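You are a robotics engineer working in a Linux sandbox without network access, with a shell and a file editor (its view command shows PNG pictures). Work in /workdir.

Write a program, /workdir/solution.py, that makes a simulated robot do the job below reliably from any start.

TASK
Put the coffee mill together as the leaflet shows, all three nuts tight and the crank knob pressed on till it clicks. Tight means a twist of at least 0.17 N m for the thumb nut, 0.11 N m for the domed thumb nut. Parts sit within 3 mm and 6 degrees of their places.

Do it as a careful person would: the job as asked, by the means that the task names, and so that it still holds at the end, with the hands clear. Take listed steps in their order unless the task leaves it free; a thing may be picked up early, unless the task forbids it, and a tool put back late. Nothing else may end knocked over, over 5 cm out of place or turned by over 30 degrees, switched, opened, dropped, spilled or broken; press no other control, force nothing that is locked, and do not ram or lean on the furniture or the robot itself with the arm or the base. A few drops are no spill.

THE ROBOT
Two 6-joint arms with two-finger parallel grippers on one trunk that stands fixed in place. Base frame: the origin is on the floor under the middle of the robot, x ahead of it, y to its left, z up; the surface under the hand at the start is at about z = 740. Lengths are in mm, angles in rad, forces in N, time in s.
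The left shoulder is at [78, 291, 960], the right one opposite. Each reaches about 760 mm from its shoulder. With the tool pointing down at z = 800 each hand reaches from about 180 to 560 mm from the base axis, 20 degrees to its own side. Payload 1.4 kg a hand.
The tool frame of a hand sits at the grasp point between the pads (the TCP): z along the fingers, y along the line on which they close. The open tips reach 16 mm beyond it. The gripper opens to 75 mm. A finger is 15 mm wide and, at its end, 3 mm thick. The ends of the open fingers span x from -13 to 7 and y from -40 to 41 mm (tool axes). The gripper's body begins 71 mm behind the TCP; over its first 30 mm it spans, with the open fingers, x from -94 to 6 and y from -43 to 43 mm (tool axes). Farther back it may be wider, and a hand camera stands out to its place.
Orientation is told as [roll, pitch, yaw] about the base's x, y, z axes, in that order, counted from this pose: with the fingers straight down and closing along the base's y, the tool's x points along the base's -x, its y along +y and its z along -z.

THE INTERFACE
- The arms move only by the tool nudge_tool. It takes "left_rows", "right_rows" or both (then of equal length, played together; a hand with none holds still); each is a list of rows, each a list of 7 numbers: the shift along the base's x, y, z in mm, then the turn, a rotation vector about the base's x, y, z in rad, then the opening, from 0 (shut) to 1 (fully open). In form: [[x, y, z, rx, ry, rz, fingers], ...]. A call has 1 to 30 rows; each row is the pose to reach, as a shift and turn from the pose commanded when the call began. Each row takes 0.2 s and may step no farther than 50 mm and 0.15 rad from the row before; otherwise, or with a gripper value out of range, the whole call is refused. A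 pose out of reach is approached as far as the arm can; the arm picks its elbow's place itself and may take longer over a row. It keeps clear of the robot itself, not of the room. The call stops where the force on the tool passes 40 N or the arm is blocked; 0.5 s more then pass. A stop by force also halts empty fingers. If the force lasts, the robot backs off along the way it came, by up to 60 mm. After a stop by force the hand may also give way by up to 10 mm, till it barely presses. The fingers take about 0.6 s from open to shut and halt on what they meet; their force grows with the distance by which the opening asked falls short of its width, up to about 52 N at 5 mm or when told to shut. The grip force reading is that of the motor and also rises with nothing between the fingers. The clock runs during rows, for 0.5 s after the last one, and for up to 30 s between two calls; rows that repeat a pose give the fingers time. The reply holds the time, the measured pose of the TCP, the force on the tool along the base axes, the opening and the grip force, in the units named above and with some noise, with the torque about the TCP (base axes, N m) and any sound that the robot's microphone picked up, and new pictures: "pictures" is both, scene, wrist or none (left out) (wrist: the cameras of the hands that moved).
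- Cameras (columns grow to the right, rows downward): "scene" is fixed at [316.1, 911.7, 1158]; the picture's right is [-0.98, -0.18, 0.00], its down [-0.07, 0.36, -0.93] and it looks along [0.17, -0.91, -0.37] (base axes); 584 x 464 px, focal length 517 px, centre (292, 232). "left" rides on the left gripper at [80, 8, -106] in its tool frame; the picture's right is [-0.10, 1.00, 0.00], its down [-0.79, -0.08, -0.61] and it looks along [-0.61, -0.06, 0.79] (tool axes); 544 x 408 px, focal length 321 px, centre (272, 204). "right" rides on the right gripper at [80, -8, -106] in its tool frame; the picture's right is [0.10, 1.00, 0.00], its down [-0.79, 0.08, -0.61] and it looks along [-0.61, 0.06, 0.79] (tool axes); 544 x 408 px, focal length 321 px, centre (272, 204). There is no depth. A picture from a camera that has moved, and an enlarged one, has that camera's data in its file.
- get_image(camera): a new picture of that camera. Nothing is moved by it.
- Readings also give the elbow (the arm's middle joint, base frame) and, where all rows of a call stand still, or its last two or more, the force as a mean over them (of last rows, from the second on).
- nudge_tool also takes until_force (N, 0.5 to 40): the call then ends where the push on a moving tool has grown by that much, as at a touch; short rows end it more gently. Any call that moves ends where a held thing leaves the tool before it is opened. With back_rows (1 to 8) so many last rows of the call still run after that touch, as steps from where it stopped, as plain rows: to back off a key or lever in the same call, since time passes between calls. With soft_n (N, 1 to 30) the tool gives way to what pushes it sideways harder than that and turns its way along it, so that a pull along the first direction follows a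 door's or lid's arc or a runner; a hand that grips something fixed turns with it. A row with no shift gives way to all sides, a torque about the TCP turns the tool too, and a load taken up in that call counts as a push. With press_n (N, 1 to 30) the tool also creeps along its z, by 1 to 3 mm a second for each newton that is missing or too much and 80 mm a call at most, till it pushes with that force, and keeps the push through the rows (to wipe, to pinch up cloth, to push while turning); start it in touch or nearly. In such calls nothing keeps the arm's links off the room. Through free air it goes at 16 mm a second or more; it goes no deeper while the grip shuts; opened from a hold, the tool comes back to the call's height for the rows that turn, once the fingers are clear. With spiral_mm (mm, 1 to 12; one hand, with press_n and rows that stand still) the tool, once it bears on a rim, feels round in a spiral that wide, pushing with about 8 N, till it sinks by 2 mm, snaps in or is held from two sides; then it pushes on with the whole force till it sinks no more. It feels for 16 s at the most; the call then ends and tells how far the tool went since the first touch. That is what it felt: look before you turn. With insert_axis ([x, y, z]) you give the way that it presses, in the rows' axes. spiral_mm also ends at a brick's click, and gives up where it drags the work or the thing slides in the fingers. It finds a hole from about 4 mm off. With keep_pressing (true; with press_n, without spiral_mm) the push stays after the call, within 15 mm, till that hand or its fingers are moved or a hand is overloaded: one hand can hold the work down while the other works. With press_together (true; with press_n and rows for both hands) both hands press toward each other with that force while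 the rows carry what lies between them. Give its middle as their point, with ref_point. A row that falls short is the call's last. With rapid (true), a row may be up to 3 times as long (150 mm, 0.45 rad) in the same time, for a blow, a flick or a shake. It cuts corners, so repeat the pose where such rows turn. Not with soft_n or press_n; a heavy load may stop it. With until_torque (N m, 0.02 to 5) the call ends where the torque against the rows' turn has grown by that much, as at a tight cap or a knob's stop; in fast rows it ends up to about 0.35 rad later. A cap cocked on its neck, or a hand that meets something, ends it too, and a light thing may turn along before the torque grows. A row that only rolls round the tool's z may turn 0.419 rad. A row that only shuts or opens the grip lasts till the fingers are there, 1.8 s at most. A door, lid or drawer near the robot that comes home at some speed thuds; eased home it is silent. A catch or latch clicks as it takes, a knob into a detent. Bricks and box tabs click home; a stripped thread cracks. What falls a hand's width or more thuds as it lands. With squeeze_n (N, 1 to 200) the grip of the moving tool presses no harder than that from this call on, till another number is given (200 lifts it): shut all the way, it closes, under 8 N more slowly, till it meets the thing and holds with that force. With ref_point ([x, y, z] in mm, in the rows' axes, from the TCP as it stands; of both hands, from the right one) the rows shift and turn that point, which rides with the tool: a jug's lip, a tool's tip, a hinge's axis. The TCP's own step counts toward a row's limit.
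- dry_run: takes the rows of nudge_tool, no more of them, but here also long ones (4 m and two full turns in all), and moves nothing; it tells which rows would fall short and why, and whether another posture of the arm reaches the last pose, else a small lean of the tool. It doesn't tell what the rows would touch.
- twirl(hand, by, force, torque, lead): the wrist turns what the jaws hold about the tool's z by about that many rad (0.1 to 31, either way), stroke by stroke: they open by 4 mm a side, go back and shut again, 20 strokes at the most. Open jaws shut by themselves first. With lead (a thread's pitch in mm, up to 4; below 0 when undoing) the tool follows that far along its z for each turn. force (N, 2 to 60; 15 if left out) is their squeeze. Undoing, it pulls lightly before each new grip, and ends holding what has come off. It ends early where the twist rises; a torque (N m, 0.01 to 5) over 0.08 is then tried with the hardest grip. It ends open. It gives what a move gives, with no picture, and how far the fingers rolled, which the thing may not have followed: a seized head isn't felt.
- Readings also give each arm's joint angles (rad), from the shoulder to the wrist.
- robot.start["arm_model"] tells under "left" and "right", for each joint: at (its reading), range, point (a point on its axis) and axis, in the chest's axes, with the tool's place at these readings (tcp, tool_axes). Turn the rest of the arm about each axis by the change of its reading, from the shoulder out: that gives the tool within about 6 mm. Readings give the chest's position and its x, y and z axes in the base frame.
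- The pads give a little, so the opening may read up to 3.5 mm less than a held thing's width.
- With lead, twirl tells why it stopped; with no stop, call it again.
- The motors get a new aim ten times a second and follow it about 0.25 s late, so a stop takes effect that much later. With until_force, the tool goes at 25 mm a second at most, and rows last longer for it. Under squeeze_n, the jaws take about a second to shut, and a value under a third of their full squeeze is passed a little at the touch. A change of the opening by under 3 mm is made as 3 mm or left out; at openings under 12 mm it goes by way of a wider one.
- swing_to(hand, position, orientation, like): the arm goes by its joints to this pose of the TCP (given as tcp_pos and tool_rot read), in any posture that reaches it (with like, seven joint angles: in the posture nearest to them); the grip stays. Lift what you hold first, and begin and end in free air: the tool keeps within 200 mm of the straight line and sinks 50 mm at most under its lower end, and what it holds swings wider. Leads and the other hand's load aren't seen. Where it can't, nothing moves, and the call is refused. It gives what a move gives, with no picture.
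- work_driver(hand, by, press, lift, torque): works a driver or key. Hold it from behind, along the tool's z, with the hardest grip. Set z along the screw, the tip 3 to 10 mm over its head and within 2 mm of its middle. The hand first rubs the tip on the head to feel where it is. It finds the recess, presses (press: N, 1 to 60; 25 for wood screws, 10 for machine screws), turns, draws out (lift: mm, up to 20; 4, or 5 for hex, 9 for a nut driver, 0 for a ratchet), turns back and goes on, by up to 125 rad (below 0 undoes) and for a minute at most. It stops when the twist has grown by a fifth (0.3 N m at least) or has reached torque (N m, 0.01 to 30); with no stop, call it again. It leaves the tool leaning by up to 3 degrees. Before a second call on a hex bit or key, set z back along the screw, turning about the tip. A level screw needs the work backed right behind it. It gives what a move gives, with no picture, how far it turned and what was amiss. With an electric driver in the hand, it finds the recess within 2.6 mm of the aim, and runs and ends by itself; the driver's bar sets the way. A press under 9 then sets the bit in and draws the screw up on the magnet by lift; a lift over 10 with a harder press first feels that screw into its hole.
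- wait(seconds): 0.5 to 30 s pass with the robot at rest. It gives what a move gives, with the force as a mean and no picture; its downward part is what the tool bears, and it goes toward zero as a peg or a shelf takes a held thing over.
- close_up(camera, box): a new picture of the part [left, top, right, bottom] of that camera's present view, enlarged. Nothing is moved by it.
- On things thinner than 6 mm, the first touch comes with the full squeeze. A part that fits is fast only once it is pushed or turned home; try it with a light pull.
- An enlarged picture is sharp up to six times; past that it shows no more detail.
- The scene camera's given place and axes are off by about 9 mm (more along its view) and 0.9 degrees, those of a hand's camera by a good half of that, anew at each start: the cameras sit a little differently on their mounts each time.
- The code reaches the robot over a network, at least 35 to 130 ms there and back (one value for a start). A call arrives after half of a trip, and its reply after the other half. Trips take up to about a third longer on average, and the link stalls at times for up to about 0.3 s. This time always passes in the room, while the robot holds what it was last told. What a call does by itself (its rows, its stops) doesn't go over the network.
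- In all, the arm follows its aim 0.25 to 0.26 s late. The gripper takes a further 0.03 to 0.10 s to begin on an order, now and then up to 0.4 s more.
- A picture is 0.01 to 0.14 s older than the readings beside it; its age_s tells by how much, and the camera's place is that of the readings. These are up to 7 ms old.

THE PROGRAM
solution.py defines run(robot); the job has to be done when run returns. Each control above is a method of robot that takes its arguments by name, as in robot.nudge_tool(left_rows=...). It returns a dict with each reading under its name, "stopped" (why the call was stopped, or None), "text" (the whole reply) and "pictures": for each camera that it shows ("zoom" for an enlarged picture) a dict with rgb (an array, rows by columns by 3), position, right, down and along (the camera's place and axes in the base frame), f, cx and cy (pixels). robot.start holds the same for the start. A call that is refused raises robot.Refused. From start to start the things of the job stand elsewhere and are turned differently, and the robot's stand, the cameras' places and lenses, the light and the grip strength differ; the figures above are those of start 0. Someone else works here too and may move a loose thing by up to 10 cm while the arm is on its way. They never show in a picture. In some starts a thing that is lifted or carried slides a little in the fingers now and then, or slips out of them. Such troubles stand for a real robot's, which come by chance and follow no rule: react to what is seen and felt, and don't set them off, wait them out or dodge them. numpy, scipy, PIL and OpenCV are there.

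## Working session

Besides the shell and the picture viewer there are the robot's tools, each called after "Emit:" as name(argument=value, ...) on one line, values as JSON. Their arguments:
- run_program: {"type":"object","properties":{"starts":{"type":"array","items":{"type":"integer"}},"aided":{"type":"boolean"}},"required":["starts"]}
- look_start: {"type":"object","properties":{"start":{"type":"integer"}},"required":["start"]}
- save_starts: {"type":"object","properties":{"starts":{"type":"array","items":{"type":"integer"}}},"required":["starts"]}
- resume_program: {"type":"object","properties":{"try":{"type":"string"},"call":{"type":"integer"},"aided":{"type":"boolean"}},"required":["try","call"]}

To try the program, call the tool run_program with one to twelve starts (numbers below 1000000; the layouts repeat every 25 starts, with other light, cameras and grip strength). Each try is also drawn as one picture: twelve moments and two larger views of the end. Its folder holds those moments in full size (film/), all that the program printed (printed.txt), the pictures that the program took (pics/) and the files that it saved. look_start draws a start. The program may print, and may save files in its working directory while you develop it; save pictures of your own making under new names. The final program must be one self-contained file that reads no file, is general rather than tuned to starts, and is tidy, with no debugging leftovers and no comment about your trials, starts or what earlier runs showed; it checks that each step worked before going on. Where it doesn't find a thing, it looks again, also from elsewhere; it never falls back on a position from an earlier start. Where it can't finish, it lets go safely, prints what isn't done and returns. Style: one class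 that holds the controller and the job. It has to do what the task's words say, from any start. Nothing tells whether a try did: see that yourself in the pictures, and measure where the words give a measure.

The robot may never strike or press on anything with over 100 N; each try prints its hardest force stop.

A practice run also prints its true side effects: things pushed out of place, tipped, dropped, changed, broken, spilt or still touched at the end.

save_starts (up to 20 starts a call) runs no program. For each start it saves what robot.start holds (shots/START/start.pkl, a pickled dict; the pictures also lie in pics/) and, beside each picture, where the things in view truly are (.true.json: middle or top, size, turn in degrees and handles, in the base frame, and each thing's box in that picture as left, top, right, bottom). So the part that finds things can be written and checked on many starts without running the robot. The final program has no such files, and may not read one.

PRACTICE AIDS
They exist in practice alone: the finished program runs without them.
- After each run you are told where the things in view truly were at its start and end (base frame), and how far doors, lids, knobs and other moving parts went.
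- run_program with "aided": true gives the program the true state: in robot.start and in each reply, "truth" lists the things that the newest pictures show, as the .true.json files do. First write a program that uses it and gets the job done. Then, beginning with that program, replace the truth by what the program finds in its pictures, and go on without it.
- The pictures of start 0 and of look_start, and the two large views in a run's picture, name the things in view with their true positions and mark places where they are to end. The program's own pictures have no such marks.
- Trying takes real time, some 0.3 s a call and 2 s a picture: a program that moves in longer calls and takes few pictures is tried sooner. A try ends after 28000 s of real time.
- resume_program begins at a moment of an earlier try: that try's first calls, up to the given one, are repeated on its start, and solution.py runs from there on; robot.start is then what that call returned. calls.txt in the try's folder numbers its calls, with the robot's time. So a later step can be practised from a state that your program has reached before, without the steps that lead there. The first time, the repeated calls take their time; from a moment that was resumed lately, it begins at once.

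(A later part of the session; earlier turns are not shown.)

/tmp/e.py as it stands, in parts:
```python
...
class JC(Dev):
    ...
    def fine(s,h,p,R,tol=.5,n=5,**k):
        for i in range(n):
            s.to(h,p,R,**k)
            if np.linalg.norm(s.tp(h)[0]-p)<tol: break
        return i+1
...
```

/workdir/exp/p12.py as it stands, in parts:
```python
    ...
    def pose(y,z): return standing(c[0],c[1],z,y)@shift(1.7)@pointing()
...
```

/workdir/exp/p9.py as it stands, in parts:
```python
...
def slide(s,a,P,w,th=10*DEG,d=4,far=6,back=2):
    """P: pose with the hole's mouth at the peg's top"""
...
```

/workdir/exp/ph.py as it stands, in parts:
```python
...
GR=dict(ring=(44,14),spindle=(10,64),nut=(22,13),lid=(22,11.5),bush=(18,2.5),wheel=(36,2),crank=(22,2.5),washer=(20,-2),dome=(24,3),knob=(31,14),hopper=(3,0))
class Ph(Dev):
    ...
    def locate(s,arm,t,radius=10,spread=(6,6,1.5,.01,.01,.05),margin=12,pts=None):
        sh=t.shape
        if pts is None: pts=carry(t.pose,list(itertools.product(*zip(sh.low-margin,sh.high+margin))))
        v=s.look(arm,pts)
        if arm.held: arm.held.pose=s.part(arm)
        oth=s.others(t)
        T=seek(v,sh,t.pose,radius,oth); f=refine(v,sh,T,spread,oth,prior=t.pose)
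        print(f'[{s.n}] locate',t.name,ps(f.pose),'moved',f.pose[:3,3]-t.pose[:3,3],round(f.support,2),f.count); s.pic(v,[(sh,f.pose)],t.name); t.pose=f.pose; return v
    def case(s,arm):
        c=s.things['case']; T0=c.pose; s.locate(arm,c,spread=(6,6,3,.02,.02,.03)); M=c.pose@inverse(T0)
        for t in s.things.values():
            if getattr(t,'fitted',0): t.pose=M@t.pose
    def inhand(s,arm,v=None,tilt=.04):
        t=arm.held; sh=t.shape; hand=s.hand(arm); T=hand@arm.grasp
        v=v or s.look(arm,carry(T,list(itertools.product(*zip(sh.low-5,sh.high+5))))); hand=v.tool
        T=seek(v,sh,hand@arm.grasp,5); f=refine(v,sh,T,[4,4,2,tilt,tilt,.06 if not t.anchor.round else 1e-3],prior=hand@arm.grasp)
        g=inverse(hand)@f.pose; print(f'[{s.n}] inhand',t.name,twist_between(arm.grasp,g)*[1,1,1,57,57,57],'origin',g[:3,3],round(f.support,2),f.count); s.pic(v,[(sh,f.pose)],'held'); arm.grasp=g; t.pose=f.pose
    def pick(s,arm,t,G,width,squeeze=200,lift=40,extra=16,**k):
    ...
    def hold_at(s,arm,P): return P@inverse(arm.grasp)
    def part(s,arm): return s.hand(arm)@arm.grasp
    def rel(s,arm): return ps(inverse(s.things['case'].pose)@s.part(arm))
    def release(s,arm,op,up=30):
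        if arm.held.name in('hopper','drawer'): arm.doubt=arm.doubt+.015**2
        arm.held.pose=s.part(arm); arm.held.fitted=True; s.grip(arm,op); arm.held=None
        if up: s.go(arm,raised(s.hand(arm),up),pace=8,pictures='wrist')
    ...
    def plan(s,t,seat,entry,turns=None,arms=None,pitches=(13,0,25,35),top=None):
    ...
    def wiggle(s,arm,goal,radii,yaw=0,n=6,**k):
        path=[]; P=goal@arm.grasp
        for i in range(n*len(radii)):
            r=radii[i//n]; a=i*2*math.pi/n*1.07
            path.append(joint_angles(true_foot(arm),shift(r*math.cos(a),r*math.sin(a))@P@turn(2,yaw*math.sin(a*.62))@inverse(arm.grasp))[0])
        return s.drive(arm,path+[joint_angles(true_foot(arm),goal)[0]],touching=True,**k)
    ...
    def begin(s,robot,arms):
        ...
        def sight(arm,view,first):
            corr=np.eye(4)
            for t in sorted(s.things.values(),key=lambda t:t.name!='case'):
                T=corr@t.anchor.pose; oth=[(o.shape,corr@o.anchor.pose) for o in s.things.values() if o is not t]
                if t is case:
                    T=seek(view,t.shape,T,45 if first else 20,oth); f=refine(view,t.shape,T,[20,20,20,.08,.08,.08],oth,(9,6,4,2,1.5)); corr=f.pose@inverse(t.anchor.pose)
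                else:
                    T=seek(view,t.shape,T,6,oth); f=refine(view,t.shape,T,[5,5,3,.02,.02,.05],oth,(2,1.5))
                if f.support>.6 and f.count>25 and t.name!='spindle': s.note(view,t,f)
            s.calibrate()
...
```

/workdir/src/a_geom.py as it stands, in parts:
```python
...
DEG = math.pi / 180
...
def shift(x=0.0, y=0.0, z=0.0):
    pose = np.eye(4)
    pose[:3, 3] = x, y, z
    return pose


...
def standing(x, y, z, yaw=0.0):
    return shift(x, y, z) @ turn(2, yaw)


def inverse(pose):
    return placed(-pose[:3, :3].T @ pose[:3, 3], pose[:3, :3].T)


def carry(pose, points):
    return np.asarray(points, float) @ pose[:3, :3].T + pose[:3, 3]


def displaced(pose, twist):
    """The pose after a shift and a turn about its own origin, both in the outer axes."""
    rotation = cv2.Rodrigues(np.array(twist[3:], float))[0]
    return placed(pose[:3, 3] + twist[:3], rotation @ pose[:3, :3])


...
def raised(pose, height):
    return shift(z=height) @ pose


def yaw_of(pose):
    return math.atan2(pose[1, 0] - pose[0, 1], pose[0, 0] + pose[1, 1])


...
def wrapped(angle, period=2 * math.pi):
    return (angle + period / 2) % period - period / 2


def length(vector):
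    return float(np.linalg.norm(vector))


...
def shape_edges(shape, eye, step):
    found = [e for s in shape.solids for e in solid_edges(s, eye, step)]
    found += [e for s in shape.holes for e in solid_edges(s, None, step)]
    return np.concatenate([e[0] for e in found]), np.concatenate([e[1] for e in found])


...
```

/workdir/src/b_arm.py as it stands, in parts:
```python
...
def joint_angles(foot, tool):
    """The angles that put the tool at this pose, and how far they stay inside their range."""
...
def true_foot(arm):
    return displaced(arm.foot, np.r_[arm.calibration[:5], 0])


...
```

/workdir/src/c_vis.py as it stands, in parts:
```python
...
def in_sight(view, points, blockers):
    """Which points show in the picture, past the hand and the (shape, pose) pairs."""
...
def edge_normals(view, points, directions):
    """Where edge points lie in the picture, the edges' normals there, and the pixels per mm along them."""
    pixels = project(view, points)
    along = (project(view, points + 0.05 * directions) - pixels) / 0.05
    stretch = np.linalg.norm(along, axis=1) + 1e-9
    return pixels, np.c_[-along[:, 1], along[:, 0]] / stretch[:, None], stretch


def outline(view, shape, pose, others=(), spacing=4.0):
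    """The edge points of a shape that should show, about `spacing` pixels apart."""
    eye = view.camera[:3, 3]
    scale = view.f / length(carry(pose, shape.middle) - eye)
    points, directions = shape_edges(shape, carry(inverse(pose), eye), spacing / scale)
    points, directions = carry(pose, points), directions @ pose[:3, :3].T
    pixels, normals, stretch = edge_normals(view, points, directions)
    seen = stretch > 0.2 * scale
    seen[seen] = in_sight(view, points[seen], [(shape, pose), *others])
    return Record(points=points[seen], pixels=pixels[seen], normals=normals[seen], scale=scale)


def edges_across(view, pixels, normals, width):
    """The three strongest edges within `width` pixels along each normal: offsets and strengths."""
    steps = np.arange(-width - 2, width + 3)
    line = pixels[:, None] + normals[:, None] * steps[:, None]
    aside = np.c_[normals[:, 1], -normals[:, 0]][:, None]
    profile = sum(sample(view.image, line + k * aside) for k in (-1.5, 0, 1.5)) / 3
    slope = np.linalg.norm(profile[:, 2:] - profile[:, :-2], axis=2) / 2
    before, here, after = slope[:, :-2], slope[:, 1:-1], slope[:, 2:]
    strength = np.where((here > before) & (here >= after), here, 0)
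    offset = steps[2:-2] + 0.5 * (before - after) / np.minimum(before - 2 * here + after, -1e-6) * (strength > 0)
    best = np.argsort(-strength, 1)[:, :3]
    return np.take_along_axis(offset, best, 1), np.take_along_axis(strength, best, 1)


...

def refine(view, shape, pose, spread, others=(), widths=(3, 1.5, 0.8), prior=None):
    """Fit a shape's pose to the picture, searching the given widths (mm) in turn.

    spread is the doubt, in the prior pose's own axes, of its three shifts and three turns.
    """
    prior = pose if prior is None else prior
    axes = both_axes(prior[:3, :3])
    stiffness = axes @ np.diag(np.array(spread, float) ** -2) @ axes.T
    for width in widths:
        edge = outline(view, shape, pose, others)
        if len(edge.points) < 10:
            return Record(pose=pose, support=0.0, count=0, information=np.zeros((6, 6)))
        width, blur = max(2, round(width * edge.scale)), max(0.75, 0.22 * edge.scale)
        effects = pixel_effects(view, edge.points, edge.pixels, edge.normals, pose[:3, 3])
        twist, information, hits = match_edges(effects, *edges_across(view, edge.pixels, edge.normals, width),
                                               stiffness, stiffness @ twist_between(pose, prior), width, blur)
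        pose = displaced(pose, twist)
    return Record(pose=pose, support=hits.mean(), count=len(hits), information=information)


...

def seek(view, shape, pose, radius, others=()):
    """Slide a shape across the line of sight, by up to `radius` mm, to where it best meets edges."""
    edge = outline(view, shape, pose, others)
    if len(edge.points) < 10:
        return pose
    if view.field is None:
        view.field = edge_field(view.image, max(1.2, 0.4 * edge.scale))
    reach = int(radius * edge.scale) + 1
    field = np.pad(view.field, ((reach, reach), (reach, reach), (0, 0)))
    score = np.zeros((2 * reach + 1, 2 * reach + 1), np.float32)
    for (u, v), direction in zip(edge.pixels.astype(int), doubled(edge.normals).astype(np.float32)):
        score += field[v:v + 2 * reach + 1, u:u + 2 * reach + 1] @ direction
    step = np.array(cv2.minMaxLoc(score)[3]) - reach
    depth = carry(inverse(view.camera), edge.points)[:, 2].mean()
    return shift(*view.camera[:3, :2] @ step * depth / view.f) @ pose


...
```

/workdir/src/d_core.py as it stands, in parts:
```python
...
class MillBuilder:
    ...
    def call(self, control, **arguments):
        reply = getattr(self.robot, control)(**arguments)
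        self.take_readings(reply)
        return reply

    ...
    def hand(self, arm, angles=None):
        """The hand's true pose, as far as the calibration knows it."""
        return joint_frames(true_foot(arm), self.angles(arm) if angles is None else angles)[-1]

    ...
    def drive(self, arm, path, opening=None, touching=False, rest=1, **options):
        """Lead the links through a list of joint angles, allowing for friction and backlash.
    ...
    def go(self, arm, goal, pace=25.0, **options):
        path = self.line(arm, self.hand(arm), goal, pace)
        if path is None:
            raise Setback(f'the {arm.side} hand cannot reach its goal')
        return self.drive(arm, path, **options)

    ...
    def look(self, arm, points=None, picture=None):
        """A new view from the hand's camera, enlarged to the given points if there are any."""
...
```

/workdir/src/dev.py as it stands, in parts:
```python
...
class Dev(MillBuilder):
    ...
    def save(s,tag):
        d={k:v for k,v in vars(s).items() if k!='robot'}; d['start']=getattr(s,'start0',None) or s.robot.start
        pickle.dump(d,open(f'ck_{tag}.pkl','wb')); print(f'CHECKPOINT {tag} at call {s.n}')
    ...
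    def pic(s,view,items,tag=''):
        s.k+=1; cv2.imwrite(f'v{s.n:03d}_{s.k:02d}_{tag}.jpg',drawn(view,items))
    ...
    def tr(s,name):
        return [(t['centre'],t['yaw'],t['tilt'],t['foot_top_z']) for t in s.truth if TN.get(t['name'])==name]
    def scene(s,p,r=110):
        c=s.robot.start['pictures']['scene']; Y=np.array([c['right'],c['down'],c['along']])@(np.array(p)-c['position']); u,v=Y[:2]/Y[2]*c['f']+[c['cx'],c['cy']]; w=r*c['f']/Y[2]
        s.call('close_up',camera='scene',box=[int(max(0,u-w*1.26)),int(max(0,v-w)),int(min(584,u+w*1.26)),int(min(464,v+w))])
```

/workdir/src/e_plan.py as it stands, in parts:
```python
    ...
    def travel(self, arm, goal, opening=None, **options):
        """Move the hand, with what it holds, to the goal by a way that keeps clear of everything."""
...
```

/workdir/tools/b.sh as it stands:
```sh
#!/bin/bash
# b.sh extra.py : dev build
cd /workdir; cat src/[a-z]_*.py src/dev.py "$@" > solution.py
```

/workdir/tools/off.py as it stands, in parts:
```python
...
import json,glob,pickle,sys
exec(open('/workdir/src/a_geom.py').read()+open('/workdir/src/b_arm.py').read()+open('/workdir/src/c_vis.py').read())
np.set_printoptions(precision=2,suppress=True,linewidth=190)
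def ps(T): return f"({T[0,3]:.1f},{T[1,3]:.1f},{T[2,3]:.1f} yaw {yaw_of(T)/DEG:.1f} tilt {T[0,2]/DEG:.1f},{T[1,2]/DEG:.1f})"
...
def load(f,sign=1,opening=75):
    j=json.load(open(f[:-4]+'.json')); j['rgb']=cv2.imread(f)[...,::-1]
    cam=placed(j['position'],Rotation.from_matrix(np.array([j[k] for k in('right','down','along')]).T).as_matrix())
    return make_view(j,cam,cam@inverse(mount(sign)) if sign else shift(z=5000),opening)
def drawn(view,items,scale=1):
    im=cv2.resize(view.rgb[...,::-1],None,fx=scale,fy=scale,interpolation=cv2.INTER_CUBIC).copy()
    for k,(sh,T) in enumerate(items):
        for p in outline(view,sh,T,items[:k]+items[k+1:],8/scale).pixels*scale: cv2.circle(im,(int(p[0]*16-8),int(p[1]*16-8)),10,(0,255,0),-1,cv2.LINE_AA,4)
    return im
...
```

```bash
cd /workdir && cat runs/029_start15/printed.txt | cut -c1-190 | sed -n 61,86p; grep -i -E 'crack|sound|heard' runs/029_start15/printed.txt
```

```text
   sq 7.3 [([355.0, 272.0, 846.0], -126.0, 0, [834.0, 858.0])] [([403.0, 215.0, 794.0], -95.0, 0, [740.0, 848.0])] 353.1
CHECKPOINT rundown at call 200
SQUEEZE 8
[202]  (342.6,274.2,861.4 yaw 113.5 tilt 0.4,-0.1) op 21.6 F [-4.0, -0.6, 0.3] T [-0.05, 0.05, 0.11] lag [  7.   8. -12.   4. -14. -31.]
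[203]  (342.7,273.9,861.4 yaw 110.6 tilt 0.3,-0.2) op 21.6 F [-4.4, -1.1, -1.0] T [-0.03, -0.07, 0.12] lag [  8.   9. -14.   6. -14. -31.]
[204]  (342.7,274.6,861.4 yaw 107.9 tilt 0.1,-0.2) op 21.6 F [-5.4, -2.5, 0.1] T [-0.03, 0.05, 0.11] lag [  5.  13. -18.  10. -11. -30.]
[205]  (343.1,274.0,861.6 yaw 105.0 tilt 0.2,-0.2) op 21.4 F [-5.1, -1.6, 0.4] T [0.04, 0.06, 0.07] lag [  7.  11. -15.   7. -13. -33.]
[206]  (343.0,274.2,861.6 yaw 101.8 tilt 0.2,-0.2) op 21.2 F [-5.4, -1.2, -0.7] T [0.07, -0.03, 0.06] lag [  6.  11. -15.   7. -12. -26.]
[([355.0, 272.0, 846.0], -126.0, 0, [834.0, 858.0])] [([403.0, 215.0, 794.0], -95.0, 0, [740.0, 848.0])] 4.9
SQUEEZE 12
[209]  (343.1,274.0,862.4 yaw 99.5 tilt 0.4,-0.0) op 20.8 F [-5.5, -2.3, -1.0] T [-0.01, 0.03, 0.16] lag [  6.  11. -11.  -0.   8. -36.]
[210]  (343.1,274.2,862.4 yaw 96.7 tilt 0.6,-0.0) op 20.8 F [-6.4, -1.5, -0.4] T [0.1, -0.01, 0.18] lag [  5.   8.  -8.  -4. -10. -36.]
[211]  (343.7,274.1,862.3 yaw 94.2 tilt 0.4,-0.0) op 20.8 F [-6.3, -0.1, 0.2] T [-0.01, 0.08, 0.2] lag [ -9.  11. -12.   1.  -8. -42.]
[212]  (343.7,274.2,862.4 yaw 90.9 tilt 0.3,-0.1) op 21.2 F [-5.5, 0.7, -0.3] T [0.0, 0.04, 0.17] lag [ -9.  11. -12.   2.  -8. -35.]
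[213]  (343.7,274.3,862.5 yaw 88.2 tilt 0.5,-0.0) op 21.2 F [-6.3, 0.5, -0.1] T [-0.1, -0.04, 0.16] lag [ -9.   9.  -9.  -2.  -8. -35.]
[([355.0, 271.0, 846.0], -128.0, 0, [834.0, 858.0])] [([403.0, 215.0, 794.0], -95.0, 0, [740.0, 848.0])] 13.8
SQUEEZE 16
[216]  (343.9,274.1,863.9 yaw 84.8 tilt 0.5,-0.0) op 21.2 F [-6.4, 0.3, -0.1] T [0.04, -0.03, 0.14] lag [ -8.  10.  -4.  -7.  -7. -28.]
[217]  (344.0,274.0,863.7 yaw 82.0 tilt 0.3,0.1) op 21.2 F [-6.3, 0.0, 0.8] T [0.02, 0.03, 0.14] lag [-10.  13.  -8.  -3.  -5. -27.]
[218]  (344.3,274.3,863.6 yaw 79.3 tilt 0.1,0.1) op 21.2 F [-5.2, 1.4, 0.2] T [-0.08, 0.04, 0.11] lag [-11.  14. -11.   1.  13. -29.]
[219]  (344.4,274.7,863.6 yaw 76.1 tilt 0.2,0.1) op 21.2 F [-6.4, 0.5, -0.3] T [-0.07, -0.05, 0.09] lag [-12.  12.  -7.  -2.  12. -21.]
[220]  (344.6,274.7,863.6 yaw 73.4 tilt 0.1,0.0) op 21.0 F [-5.9, 1.0, 0.2] T [-0.05, 0.03, 0.09] lag [-12.  14.  -9.   1.  10. -24.]
[([355.0, 272.0, 846.0], -128.0, 0, [834.0, 858.0])] [([403.0, 215.0, 794.0], -95.0, 0, [740.0, 848.0])] 13.5
SQUEEZE 22
[223]  (344.8,274.1,863.7 yaw 70.6 tilt 0.1,-0.1) op 20.8 F [-5.5, 1.6, -0.1] T [0.02, 0.06, 0.11] lag [ -9.  14.  -9.  -0. -11. -28.]
[224]  (344.5,274.4,863.6 yaw 68.0 tilt -0.0,-0.0) op 20.8 F [-5.3, 1.4, -0.2] T [-0.06, 0.01, 0.15] lag [-11.  18. -14.   4.  -7. -31.]
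```

```bash
cd /workdir
cat > exp/slide.py <<'E'
def tilted(P,w,th,h,p):
    ax=np.array([w[1],-w[0],0.])
    return displaced(P,np.r_[w[0]*p,w[1]*p,h,ax*th])
def enter(s,a,P,w,th=10*DEG,back=3,deep=6):
    """P: pose with the hole's mouth at the peg's top"""
    H=lambda h,p,t=th: s.hold_at(a,tilted(P,w,t,h,p))
    J=lambda *k: joint_angles(true_foot(a),H(*k))[0]
    def where():
        d=s.part(a)[:3,3]-P[:3,3]; return np.array([d[2],d[:2]@w,d[:2]@(-w[1],w[0])])
    s.go(a,H(10,-back-2),pace=6); s.go(a,H(3,-back),pace=3); print('  over',where())
    h=3
    for goal in (-2,-4,-6):
        s.drive(a,[J(k,-back) for k in np.linspace(h,goal,3)[1:]],touching=True); h=goal; print('  down',h,where())
        if where()[0]>h+1.2: break
    top=where()[0]; p=-back
    for far in (5,10,15):
        s.drive(a,[J(h,k) for k in np.linspace(p,far,6)[1:]],touching=True); p=far; print('  slid',p,where())
        if where()[1]>.5 or where()[0]<top-1.5: break
    q=where()[1]
    s.drive(a,[J(h-2*u,p+(q+3-p)*u,th*(1-u)) for u in np.linspace(0,1,8)[1:]],touching=True); print('  straight',where())
    s.drive(a,[J(h-2-2*u,q+3-4*u,0) for u in np.linspace(0,1,4)[1:]],touching=True); print('  end',where())
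    return where()[0]<min(top,1)-2.5
def spindle_top(s,a):
    t=s.things['spindle']; pts=carry(t.pose,list(itertools.product((-22,22),(-22,22),(85,140))))
    s.locate(a,t,radius=6,spread=(1.5,1.5,1.5,.03,.03,.1),pts=pts); return carry(t.pose,(0,0,130))
def stack(s,name,z,turns=None,arms=None,pitches=(13,0,25,35),slide=False):
    T=s.things; case=T['case']; t=T[name]; w=GR[name][0]
    a,Gp,seat=s.plan(t,shift(z=z),0,turns,arms=arms,pitches=pitches,top=200-z); s.pick(a,t,Gp,w)
    yaw=yaw_of(case.pose@seat)
    top=carry(T['spindle'].pose,(0,0,130)); s.travel(a,s.hold_at(a,standing(*top+(0,0,22),yaw)))
    for k in range(5):
        s.inhand(a); top=spindle_top(s,a); P=standing(*top,yaw)
        if slide:
            u=s.hand(a)[:2,1]
            if enter(s,a,P,u/length(u)): break
        else:
            s.go(a,s.hold_at(a,raised(P,4)),pace=4); s.go(a,s.hold_at(a,raised(P,-7)),pace=3,touching=True); print('  pin',s.rel(a))
            if s.part(a)[2,3]<top[2]-4: break
        s.go(a,s.hold_at(a,raised(P,20)),pace=5)
    c=case.pose[:3,3]
    def at(h): return s.hold_at(a,standing(*(top+(c-top)*np.clip((190-h)/130,0,1))[:2],top[2]-190+h,yaw))
    H=lambda: s.part(a)[2,3]-top[2]+190
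    for k in range(8):
        goal=max(z-2,H()-9); s.go(a,at(goal),pace=3,touching=True); print('  to',goal,s.rel(a),H())
        if H()>goal+2.5 and H()>z+2:
            for r in (2,3.5):
                s.wiggle(a,at(goal+3),[r,r],yaw=.1*(name=='crank')); print('  wig',s.rel(a),H())
                if H()<goal+5: break
        if H()<z+2: break
    s.call('get_image',camera=a.side); print('SEATED',s.tr(name),s.tr('spindle'),s.tr('case'))
    return a
E
cat > exp/p13.py <<'E'
def run(robot):
    s=Ph.load(robot,'/workdir/runs/027_start15/ck_hopper.pkl'); L,R=s.arms; T=s.things; case=T['case']
    s.call('get_image',camera='left'); print(s.tr('hopper'))
    for name,z in (('lid',124.5),('bush',146.5),('wheel',156.5)):
        a=stack(s,name,z,arms=[L]); s.release(a,GR[name][0]+10,0); s.go(a,raised(s.hand(a),205-z),pace=8,pictures='wrist'); print('RELEASED',s.tr(name),s.tr('spindle')); s.save(name)
    s.scene(case.pose[:3,3]+(0,0,150),70)
E
tools/b.sh exp/ph.py exp/slide.py exp/p13.py
```

```text
(no output)
```

Emit:
resume_program(try="027_start15", call=62, aided=true)

```text
start 15: the program ran to its end; ended at 241 s after 84 calls; force stops 0; side effects: none; picture: runs/030_start15/film.png
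truly, at the start (base frame, mm): coffee mill case middle [403.0, 215.0, 794.0], turned -95.0 degrees; mill drawer middle [371.0, 45.0, 763.0], turned 80.0 degrees; grinding ring middle [530.0, 189.0, 752.0], turned 108.0 degrees; spindle middle [540.0, -4.0, 813.0], turned -69.0 degrees; hopper middle [543.0, 479.0, 760.0], turned -166.0 degrees; hopper lid middle [304.0, 375.0, 751.0], turned -161.0 degrees; bush middle [563.0, 85.0, 745.0], turned 85.0 degrees; setting wheel middle [254.0, 221.0, 744.0], turned -103.0 degrees; crank middle [233.0, 494.0, 750.0], turned 94.0 degrees; washer middle [492.0, -23.0, 774.0], turned -69.0 degrees; thumb nut middle [572.0, 265.0, 752.0], turned 134.0 degrees; thumb nut middle [287.0, 130.0, 752.0], turned 139.0 degrees; domed thumb nut middle [227.0, 63.0, 751.0], turned -16.0 degrees; crank knob middle [478.0, 75.0, 757.0], turned -169.0 degrees; bamboo peg middle [315.0, -105.0, 790.0], turned -90.0 degrees; bamboo peg middle [315.0, -149.0, 790.0], turned -90.0 degrees
truly, at the end (base frame, mm): coffee mill case middle [403.0, 215.0, 794.0], turned -95.0 degrees; mill drawer middle [371.0, 45.0, 763.0], turned 80.0 degrees; spindle middle [404.0, 215.0, 865.0], turned -9.0 degrees; hopper middle [403.0, 215.0, 850.0], turned 85.0 degrees; hopper lid middle [404.0, 215.0, 875.0], turned 176.0 degrees; bush middle [404.0, 215.0, 891.0], turned 86.0 degrees; setting wheel middle [403.0, 215.0, 900.0], turned -34.0 degrees; crank middle [233.0, 494.0, 750.0], turned 94.0 degrees; washer middle [490.0, -22.0, 774.0], turned -68.0 degrees; thumb nut middle [572.0, 265.0, 752.0], turned 134.0 degrees; thumb nut middle [287.0, 130.0, 752.0], turned 139.0 degrees; domed thumb nut middle [227.0, 63.0, 751.0], turned -16.0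 degrees; crank knob middle [478.0, 75.0, 757.0], turned -169.0 degrees; bamboo rail middle [265.0, -355.0, 751.0], turned -90.0 degrees; bamboo rail middle [323.0, -355.0, 751.0], turned -90.0 degrees; spindle block middle [516.0, -12.0, 756.0], turned -68.0 degrees
180.0 tilt -0.1,0.0) 169.44562863812473
  to 160.44562863812473 (-0.5,1.2,160.9 yaw -179.9 tilt -0.1,-0.2) 161.34279604861797
  to 152.34279604861797 (-1.0,0.3,152.1 yaw -179.9 tilt -0.2,0.0) 152.59261984649345
  to 144.5 (-1.0,0.2,145.2 yaw 180.0 tilt -0.1,0.2) 145.62276141060568
SEATED [([404.0, 216.0, 892.0], 84.0, 1, [887.0, 897.0])] [([404.0, 216.0, 865.0], -9.0, 1, [800.0, 930.0])] [([403.0, 215.0, 794.0], -95.0, 0, [740.0, 848.0])]
RELEASED [([404.0, 216.0, 891.0], 85.0, 0, [886.0, 896.0])] [([403.0, 215.0, 865.0], -9.0, 0, [800.0, 930.0])]
CHECKPOINT bush at call 117
plan wheel (np.float64(12.876869805432017), 'left', 13, 60)
[119] locate wheel (242.2,223.3,740.5 yaw -103.0 tilt 0.2,0.1) moved [-11.76   2.34   0.49] 0.93 284
   at grasp [-1.52  1.24 -0.64  0.17  0.06  0.02]
[122] gripped (240.8,226.5,758.7 yaw -88.0 tilt -0.4,12.7) op 33.8 F [1.3, 1.4, 3.9] T [-0.07, 0.14, 0.03] lag [-6.  9.  9. -7. -9.  8.]
[124] inhand wheel [ 0.84 -1.54 -0.57  0.24 -0.56 -0.05] origin [ 1.73 -0.14 17.86] 0.95 346
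[126] inhand wheel [ 0.03  0.01 -0.12  0.16 -0.02 -0.03] origin [ 1.77 -0.13 17.73] 0.93 341
[127] locate spindle (391.8,217.8,800.7 yaw -8.0 tilt 2.3,-1.1) moved [0.36 0.91 0.19] 0.78 173
  pin (0.2,3.3,181.4 yaw 60.0 tilt -0.1,0.1)
  to 172.7687165491708 (0.2,3.1,171.9 yaw 60.0 tilt -0.0,0.2) 172.29891700166786
  to 163.29891700166786 (0.4,3.3,171.2 yaw 60.0 tilt -0.1,0.1) 171.58272038706968
  wig (0.7,3.8,172.4 yaw 59.9 tilt -0.3,-0.8) 172.79166690009515
  wig (1.3,5.4,172.6 yaw 60.0 tilt -0.2,-0.6) 172.957556087022
  to 163.957556087022 (0.7,4.0,171.6 yaw 60.0 tilt -0.2,-0.5) 171.99205761138387
  wig (0.4,4.1,172.6 yaw 60.0 tilt -0.3,-0.6) 172.91977690385556
  wig (0.8,4.2,172.7 yaw 59.8 tilt -0.1,-0.5) 173.032330825926
  to 164.032330825926 (0.7,3.8,171.5 yaw 59.8 tilt -0.1,-0.4) 171.80852359083826
  wig (1.5,4.8,172.1 yaw 59.8 tilt -0.2,-0.6) 172.47690516025455
  wig (1.8,4.3,172.6 yaw 59.8 tilt -0.2,-0.6) 172.91004910091226
  to 163.91004910091226 (1.5,3.7,171.2 yaw 59.8 tilt -0.2,-0.4) 171.60204917599788
  wig (0.2,2.8,166.7 yaw 59.9 tilt -0.1,0.2) 167.03741946482717
  to 158.03741946482717 (0.3,1.6,157.8 yaw 59.9 tilt -0.1,0.3) 158.13788640363407
SEATED [([405.0, 214.0, 904.0], -34.0, 1, [899.0, 908.0])] [([404.0, 215.0, 865.0], -9.0, 1, [800.0, 930.0])] [([403.0, 215.0, 794.0], -95.0, 0, [740.0, 848.0])]
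RELEASED [([403.0, 215.0, 900.0], -34.0, 0, [896.0, 904.0])] [([404.0, 215.0, 865.0], -9.0, 0, [800.0, 930.0])]
CHECKPOINT wheel at call 145
```

```bash
cd /workdir && cat runs/030_start15/printed.txt | cut -c1-220 | head -90
```

```text
[([402.0, 215.0, 850.0], 86.0, 0, [830.0, 870.0])]
plan lid (np.float64(11.111127491902232), 'left', 13, 270)
[65] locate lid (292.1,374.3,742.1 yaw -160.2 tilt 0.3,-0.1) moved [-1.64 -0.43  2.09] 0.84 447
   at grasp [-1.18  0.49  1.46  0.22 -0.31  0.06]
[68] gripped (289.3,374.2,771.9 yaw 19.8 tilt -12.5,-4.6) op 21.0 F [1.0, 1.7, 5.6] T [-0.16, 0.17, -0.1] lag [-10.  19.   6.  -6.   8.   8.]
[70] inhand lid [ 2.53  0.77  0.3  -0.07  0.24  0.02] origin [ 6.92 -0.14 29.93] 0.92 440
[72] inhand lid [ 0.17  0.1  -0.25  0.14 -0.02 -0.03] origin [ 7.09 -0.04 29.68] 0.86 436
[73] locate spindle (393.3,215.6,801.7 yaw -7.0 tilt 3.7,0.2) moved [2.55 0.1  0.46] 0.68 168
  pin (-1.1,8.1,189.0 yaw -90.0 tilt -0.2,-0.6)
[77] inhand lid [-0.09 -0.08  0.09 -0.09 -0.07  0.02] origin [ 6.99 -0.11 29.77] 0.85 433
[78] locate spindle (392.9,216.7,801.1 yaw -6.9 tilt 2.9,-0.2) moved [-0.37  1.05 -0.57] 0.86 175
  pin (-0.4,6.7,188.1 yaw -90.0 tilt -0.2,-0.1)
[82] inhand lid [ 0.06  0.07 -0.06 -0.03  0.09  0.01] origin [ 7.05 -0.04 29.71] 0.85 432
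[83] locate spindle (391.9,215.3,801.1 yaw -6.9 tilt 1.6,0.3) moved [-1.05 -1.43 -0.03] 0.67 179
  pin (-1.0,2.4,183.7 yaw -89.8 tilt -0.1,0.2)
  to 174.666535535001 (-1.0,2.2,176.7 yaw -89.8 tilt -0.1,0.1) 176.64833668238555
  to 167.64833668238555 (-1.0,0.9,166.8 yaw -89.8 tilt -0.1,0.2) 166.781777452955
  to 157.781777452955 (-0.5,0.1,159.1 yaw -89.9 tilt -0.3,0.2) 159.07722205489245
  to 150.07722205489245 (-0.4,0.4,151.1 yaw -89.9 tilt -0.2,0.2) 151.01459969139978
  to 142.01459969139978 (-0.4,0.8,143.0 yaw -89.9 tilt -0.2,0.3) 142.9481952036483
  to 133.9481952036483 (-0.6,-0.6,134.1 yaw -89.9 tilt -0.2,0.2) 134.05744307879115
  to 125.05744307879115 (-0.9,-1.0,127.5 yaw -89.9 tilt -0.1,0.4) 127.41811427618075
  to 122.5 (-0.5,-0.8,124.0 yaw -89.9 tilt -0.1,0.4) 123.9074734962619
SEATED [([403.0, 215.0, 876.0], 175.0, 0, [865.0, 888.0])] [([403.0, 216.0, 865.0], -9.0, 0, [800.0, 930.0])] [([403.0, 215.0, 794.0], -95.0, 0, [740.0, 848.0])]
RELEASED [([402.0, 215.0, 875.0], 175.0, 0, [864.0, 886.0])] [([403.0, 216.0, 865.0], -9.0, 0, [800.0, 930.0])]
CHECKPOINT lid at call 96
plan bush (np.float64(7.615808686129481), 'left', 25, 180)
[98] locate bush (554.1,87.5,738.9 yaw 85.8 tilt -0.2,0.1) moved [-2.21  0.89 -1.05] 0.98 231
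   at grasp [ 0.87  0.75  1.89 -0.07 -0.37  0.18]
[101] gripped (552.2,88.4,760.7 yaw -4.1 tilt -24.6,1.8) op 16.6 F [-2.1, 1.7, 3.9] T [-0.01, 0.07, 0.06] lag [ -8.  25.   6.  -2. -11.  -9.]
[103] inhand bush [ 1.53  0.67 -0.91 -0.04 -0.65  0.02] origin [ 9.15 -0.04 19.51] 0.93 337
[105] inhand bush [ 0.07 -0.01 -0.14  0.05  0.05 -0.02] origin [ 9.22 -0.05 19.37] 0.94 333
[106] locate spindle (391.4,216.9,800.5 yaw -7.6 tilt 1.6,-0.1) moved [-0.43  1.65 -0.53] 0.8 215
  pin (-0.4,2.1,183.5 yaw -179.8 tilt -0.1,0.1)
  to 174.93634836305796 (-0.4,1.9,174.9 yaw -179.8 tilt -0.2,0.0) 175.33304697012363
  to 166.33304697012363 (-0.2,3.3,171.1 yaw -179.9 tilt -0.3,-0.3) 171.58500179181863
  wig (0.2,1.3,169.0 yaw 180.0 tilt -0.1,0.0) 169.44562863812473
  to 160.44562863812473 (-0.5,1.2,160.9 yaw -179.9 tilt -0.1,-0.2) 161.34279604861797
  to 152.34279604861797 (-1.0,0.3,152.1 yaw -179.9 tilt -0.2,0.0) 152.59261984649345
  to 144.5 (-1.0,0.2,145.2 yaw 180.0 tilt -0.1,0.2) 145.62276141060568
SEATED [([404.0, 216.0, 892.0], 84.0, 1, [887.0, 897.0])] [([404.0, 216.0, 865.0], -9.0, 1, [800.0, 930.0])] [([403.0, 215.0, 794.0], -95.0, 0, [740.0, 848.0])]
RELEASED [([404.0, 216.0, 891.0], 85.0, 0, [886.0, 896.0])] [([403.0, 215.0, 865.0], -9.0, 0, [800.0, 930.0])]
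CHECKPOINT bush at call 117
plan wheel (np.float64(12.876869805432017), 'left', 13, 60)
[119] locate wheel (242.2,223.3,740.5 yaw -103.0 tilt 0.2,0.1) moved [-11.76   2.34   0.49] 0.93 284
   at grasp [-1.52  1.24 -0.64  0.17  0.06  0.02]
[122] gripped (240.8,226.5,758.7 yaw -88.0 tilt -0.4,12.7) op 33.8 F [1.3, 1.4, 3.9] T [-0.07, 0.14, 0.03] lag [-6.  9.  9. -7. -9.  8.]
[124] inhand wheel [ 0.84 -1.54 -0.57  0.24 -0.56 -0.05] origin [ 1.73 -0.14 17.86] 0.95 346
[126] inhand wheel [ 0.03  0.01 -0.12  0.16 -0.02 -0.03] origin [ 1.77 -0.13 17.73] 0.93 341
[127] locate spindle (391.8,217.8,800.7 yaw -8.0 tilt 2.3,-1.1) moved [0.36 0.91 0.19] 0.78 173
  pin (0.2,3.3,181.4 yaw 60.0 tilt -0.1,0.1)
  to 172.7687165491708 (0.2,3.1,171.9 yaw 60.0 tilt -0.0,0.2) 172.29891700166786
  to 163.29891700166786 (0.4,3.3,171.2 yaw 60.0 tilt -0.1,0.1) 171.58272038706968
  wig (0.7,3.8,172.4 yaw 59.9 tilt -0.3,-0.8) 172.79166690009515
  wig (1.3,5.4,172.6 yaw 60.0 tilt -0.2,-0.6) 172.957556087022
  to 163.957556087022 (0.7,4.0,171.6 yaw 60.0 tilt -0.2,-0.5) 171.99205761138387
  wig (0.4,4.1,172.6 yaw 60.0 tilt -0.3,-0.6) 172.91977690385556
  wig (0.8,4.2,172.7 yaw 59.8 tilt -0.1,-0.5) 173.032330825926
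  to 164.032330825926 (0.7,3.8,171.5 yaw 59.8 tilt -0.1,-0.4) 171.80852359083826
  wig (1.5,4.8,172.1 yaw 59.8 tilt -0.2,-0.6) 172.47690516025455
  wig (1.8,4.3,172.6 yaw 59.8 tilt -0.2,-0.6) 172.91004910091226
  to 163.91004910091226 (1.5,3.7,171.2 yaw 59.8 tilt -0.2,-0.4) 171.60204917599788
  wig (0.2,2.8,166.7 yaw 59.9 tilt -0.1,0.2) 167.03741946482717
  to 158.03741946482717 (0.3,1.6,157.8 yaw 59.9 tilt -0.1,0.3) 158.13788640363407
SEATED [([405.0, 214.0, 904.0], -34.0, 1, [899.0, 908.0])] [([404.0, 215.0, 865.0], -9.0, 1, [800.0, 930.0])] [([403.0, 215.0, 794.0], -95.0, 0, [740.0, 848.0])]
RELEASED [([403.0, 215.0, 900.0], -34.0, 0, [896.0, 904.0])] [([404.0, 215.0, 865.0], -9.0, 0, [800.0, 930.0])]
CHECKPOINT wheel at call 145
```

```bash
cd /workdir
python - <<'E'
p='/workdir/src/c_vis.py'; s=open(p).read()
old=s[s.index("def outline(view"):s.index("def edges_across")]
new='''def outline(view, body, pose, others=(), spacing=4.0):
    """The edge points that should show of a body, a list of (shape, pose within the body) pairs."""
    eye = view.camera[:3, 3]
    parts = [(shape, pose @ place) for shape, place in body]
    scale = view.f / min(length(carry(place, shape.middle) - eye) for shape, place in parts)
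    points, directions = [], []
    for shape, place in parts:
        local = shape_edges(shape, carry(inverse(place), eye), spacing / scale)
        points.append(carry(place, local[0]))
        directions.append(local[1] @ place[:3, :3].T)
    points = np.concatenate(points)
    pixels, normals, stretch = edge_normals(view, points, np.concatenate(directions))
    seen = stretch > 0.2 * scale
    seen[seen] = in_sight(view, points[seen], [*parts, *others])
    return Record(points=points[seen], pixels=pixels[seen], normals=normals[seen], scale=scale)


'''
s=s.replace(old,new)
s=s.replace("def refine(view, shape, pose,","def refine(view, body, pose,").replace("edge = outline(view, shape, pose, others)","edge = outline(view, body, pose, others)").replace("def seek(view, shape, pose,","def seek(view, body, pose,")
s=s.replace("Fit a shape's pose","Fit a body's pose").replace("Slide a shape across","Slide a body across")
s=s.replace("def outline(view, body","def alone(shape):\n    return [(shape, np.eye(4))]\n\n\ndef outline(view, body")
open(p,'w').write(s)
for p in ('/workdir/src/dev.py','/workdir/tools/off.py'):
    s=open(p).read(); s=s.replace("outline(view,sh,T,","outline(view,alone(sh),T,"); open(p,'w').write(s)
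p='/workdir/exp/ph.py'; s=open(p).read()
s=s.replace("seek(v,sh,","seek(v,alone(sh),").replace("refine(v,sh,","refine(v,alone(sh),").replace("seek(view,t.shape,","seek(view,alone(t.shape),").replace("refine(view,t.shape,","refine(view,alone(t.shape),")
open(p,'w').write(s)
p='/workdir/exp/slide.py'; s=open(p).read()
old=s[s.index("def spindle_top"):s.index("def stack")]
new='''SEAT=dict(spindle=60,lid=124,bush=146,wheel=156,crank=164,washer=174,dome=177)
def spindle_top(s,a):
    T=s.things; t=T['spindle']; P=standing(*t.pose[:3,3],yaw_of(t.pose))
    names=[n for n in SEAT if getattr(T[n],'fitted',0) and T[n] is not a.held]
    body=[(T[n].shape,standing(0,0,SEAT[n]-60,yaw_of(T[n].pose)-yaw_of(P) if n=='crank' else 0)) for n in names]
    pts=carry(P,list(itertools.product((-36,36),(-36,36),(70,135)))); v=s.look(a,pts)
    oth=[(T[n].shape,T[n].pose) for n in ('hopper','case')]+([(a.held.shape,s.part(a))] if a.held else [])
    f=refine(v,body,seek(v,body,P,5,oth),(4,4,2,.008,.008,.05),oth,prior=P)
    print(f'[{s.n}] stack',ps(f.pose),'moved',f.pose[:3,3]-P[:3,3],round(f.support,2),f.count); s.pic(v,[(sh,f.pose@l) for sh,l in body],'stack')
    top=carry(f.pose,(0,0,130)); t.pose=standing(*top-(0,0,130),yaw_of(f.pose))
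    return top
'''
s=s.replace(old,new)
s=s.replace("    yaw=yaw_of(case.pose@seat)\n","    yaw=yaw_of(case.pose@seat)\n    if name=='crank': yaw+=wrapped(yaw_of(T['spindle'].pose)-yaw,math.pi/2)\n")
s=s.replace("    c=case.pose[:3,3]\n    def at(h): return s.hold_at(a,standing(*(top+(c-top)*np.clip((190-h)/130,0,1))[:2],top[2]-190+h,yaw))","    def at(h): return s.hold_at(a,standing(*top[:2],top[2]-190+h,yaw))")
s=s.replace("    return a\n","    s.top=top; return a\n")
open(p,'w').write(s)
E
cat > exp/p14.py <<'E'
def run(robot):
    s=Ph.load(robot,'/workdir/runs/030_start15/ck_bush.pkl'); L,R=s.arms; T=s.things; case=T['case']
    s.call('get_image',camera='left'); print(s.tr('hopper'),s.tr('lid'),s.tr('bush')); T['spindle'].pose=standing(*case.pose[:2,3],801,-8*DEG)
    for name,z,k in (('wheel',156,{}),('crank',164,dict(turns=(0,),slide=True)),('washer',176,dict(slide=True)),('dome',182,dict(slide=True,pitches=(0,)))):
        a=stack(s,name,z,arms=[L],**k)
        if name!='dome': s.release(a,GR[name][0]+10,0); s.go(a,raised(s.hand(a),205-z),pace=8,pictures='wrist'); print('RELEASED',s.tr(name),s.tr('spindle'))
        s.save(name)
    s.scene(case.pose[:3,3]+(0,0,150),70)
E
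tools/b.sh exp/ph.py exp/slide.py exp/p14.py
```

```text
(no output)
```

Emit:
resume_program(try="030_start15", call=117, aided=true)

```text
start 15: the program ran to its end; ended at 331 s after 95 calls; force stops 0; side effects: cm capnut is still touched; picture: runs/031_start15/film.png
truly, at the start (base frame, mm): coffee mill case middle [403.0, 215.0, 794.0], turned -95.0 degrees; mill drawer middle [371.0, 45.0, 763.0], turned 80.0 degrees; grinding ring middle [530.0, 189.0, 752.0], turned 108.0 degrees; spindle middle [540.0, -4.0, 813.0], turned -69.0 degrees; hopper middle [543.0, 479.0, 760.0], turned -166.0 degrees; hopper lid middle [304.0, 375.0, 751.0], turned -161.0 degrees; bush middle [563.0, 85.0, 745.0], turned 85.0 degrees; setting wheel middle [254.0, 221.0, 744.0], turned -103.0 degrees; crank middle [233.0, 494.0, 750.0], turned 94.0 degrees; washer middle [492.0, -23.0, 774.0], turned -69.0 degrees; thumb nut middle [572.0, 265.0, 752.0], turned 134.0 degrees; thumb nut middle [287.0, 130.0, 752.0], turned 139.0 degrees; domed thumb nut middle [227.0, 63.0, 751.0], turned -16.0 degrees; crank knob middle [478.0, 75.0, 757.0], turned -169.0 degrees; bamboo peg middle [315.0, -105.0, 790.0], turned -90.0 degrees; bamboo peg middle [315.0, -149.0, 790.0], turned -90.0 degrees
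truly, at the end (base frame, mm): coffee mill case middle [403.0, 215.0, 794.0], turned -95.0 degrees; mill drawer middle [371.0, 45.0, 763.0], turned 80.0 degrees; spindle middle [404.0, 215.0, 865.0], turned -8.0 degrees; hopper middle [404.0, 214.0, 850.0], turned 85.0 degrees; hopper lid middle [404.0, 215.0, 875.0], turned 176.0 degrees; bush middle [404.0, 215.0, 891.0], turned 86.0 degrees; setting wheel middle [404.0, 215.0, 901.0], turned -33.0 degrees; crank middle [397.0, 173.0, 910.0], turned -98.0 degrees; washer middle [503.0, -26.0, 772.0], turned -39.0 degrees; thumb nut middle [572.0, 265.0, 752.0], turned 134.0 degrees; thumb nut middle [287.0, 130.0, 752.0], turned 139.0 degrees; domed thumb nut middle [403.0, 215.0, 935.0], turned 26.0 degrees; crank knob middle [478.0, 75.0, 757.0], turned -169.0 degrees; bamboo rail middle [265.0, -355.0, 751.0], turned -90.0 degrees; bamboo rail middle [323.0, -355.0, 751.0], turned -90.0 degrees; spindle block middle [516.0, -12.0, 756.0], turned -68.0 degrees
0.32  0.03]
[165] gripped (481.2,-23.8,790.2 yaw 21.8 tilt -22.7,-9.0) op 0.0 F [-2.4, 1.1, 3.1] T [0.07, 0.01, 0.02] lag [  8.  19.  22. -16. -13.  -9.]
[167] inhand washer [ 2.5  -2.77  0.82 -3.35  3.75  1.53] origin [ 8.12 -1.4  18.31] 0.29 301
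[169] inhand washer [-0.93 -1.6  -6.56 -0.   -0.55  0.03] origin [ 7.18 -3.   11.75] 0.39 305
[170] stack (394.9,219.0,800.9 yaw -6.9 tilt 1.2,-1.8) moved [-0.45  1.66  1.69] 0.59 764
  over [ 2.81 -2.36  1.05]
  down -2 [-0.51 -2.87 -0.02]
  slid 5 [-1.65  6.44 -0.74]
  straight [-3.49 11.2   0.27]
  end [-5.42  7.67 -0.22]
  to 175.58355284422692 (-2.7,5.5,178.1 yaw 15.0 tilt 0.6,-0.0) 178.25613106611036
  wig (-1.2,6.3,179.3 yaw 14.8 tilt 0.1,-0.2) 179.48631513510213
  to 174 (-1.0,7.4,177.3 yaw 14.8 tilt 0.1,-0.5) 177.5396173135931
SEATED [([503.0, -26.0, 772.0], -39.0, 30, [764.0, 780.0])] [([404.0, 214.0, 865.0], -8.0, 2, [800.0, 931.0])] [([403.0, 215.0, 794.0], -95.0, 0, [740.0, 848.0])]
RELEASED [([503.0, -26.0, 772.0], -39.0, 30, [764.0, 780.0])] [([404.0, 213.0, 865.0], -7.0, 2, [800.0, 931.0])]
CHECKPOINT washer at call 182
plan dome (np.float64(7.799567831742899), 'left', 0, 120)
[184] locate dome (217.7,65.4,739.0 yaw -16.0 tilt 0.2,-0.3) moved [-9.33  2.4  -1.03] 0.83 230
   at grasp [ 2.81  0.11  0.87 -0.2  -0.85 -0.25]
[187] gripped (221.0,64.1,758.2 yaw -61.3 tilt -0.8,0.3) op 22.2 F [-0.9, 5.0, 2.7] T [-0.05, -0.01, -0.02] lag [ -8.  16. -17.  -4. -16.  13.]
[189] inhand dome [ 2.39  2.21 -0.77  0.27  0.5   0.  ] origin [ 5.27 -0.25 18.44] 0.92 263
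[191] inhand dome [ 0.22  0.1  -0.4  -0.41 -0.17  0.01] origin [ 5.5  -0.15 18.04] 0.96 258
[192] stack (394.0,213.5,801.0 yaw -8.0 tilt 0.2,-1.5) moved [-3.57 -1.28  0.27] 0.71 919
  over [ 1.86 -4.22 -1.11]
  down -2 [-1.76 -2.05 -0.69]
  down -4 [-2.03 -2.23 -0.7 ]
  slid 5 [-0.73  2.76 -0.05]
  straight [-2.02  3.53  1.12]
  end [-0.85  2.6   0.87]
[201] inhand dome [ 0.07 -0.08 -0.07  0.2   0.19 -0.  ] origin [ 5.57 -0.23 17.97] 0.97 258
[202] stack (394.9,216.3,800.4 yaw -8.6 tilt -0.5,-0.8) moved [ 0.52  6.21 -0.61] 0.66 977
  over [ 1.68 -3.54 -1.38]
  down -2 [-1.33 -2.88 -0.95]
  down -4 [-1.45 -2.8  -0.88]
  slid 5 [-1.47  2.78  0.17]
  straight [-5.04  3.73  1.19]
  end [-6.   1.5  0.7]
  to 180 (0.3,0.2,182.0 yaw 119.8 tilt 0.0,0.1) 182.58883067339286
SEATED [([403.0, 215.0, 935.0], 26.0, 0, [924.0, 947.0])] [([404.0, 215.0, 865.0], -8.0, 0, [800.0, 930.0])] [([403.0, 215.0, 794.0], -95.0, 0, [740.0, 848.0])]
CHECKPOINT dome at call 211
```

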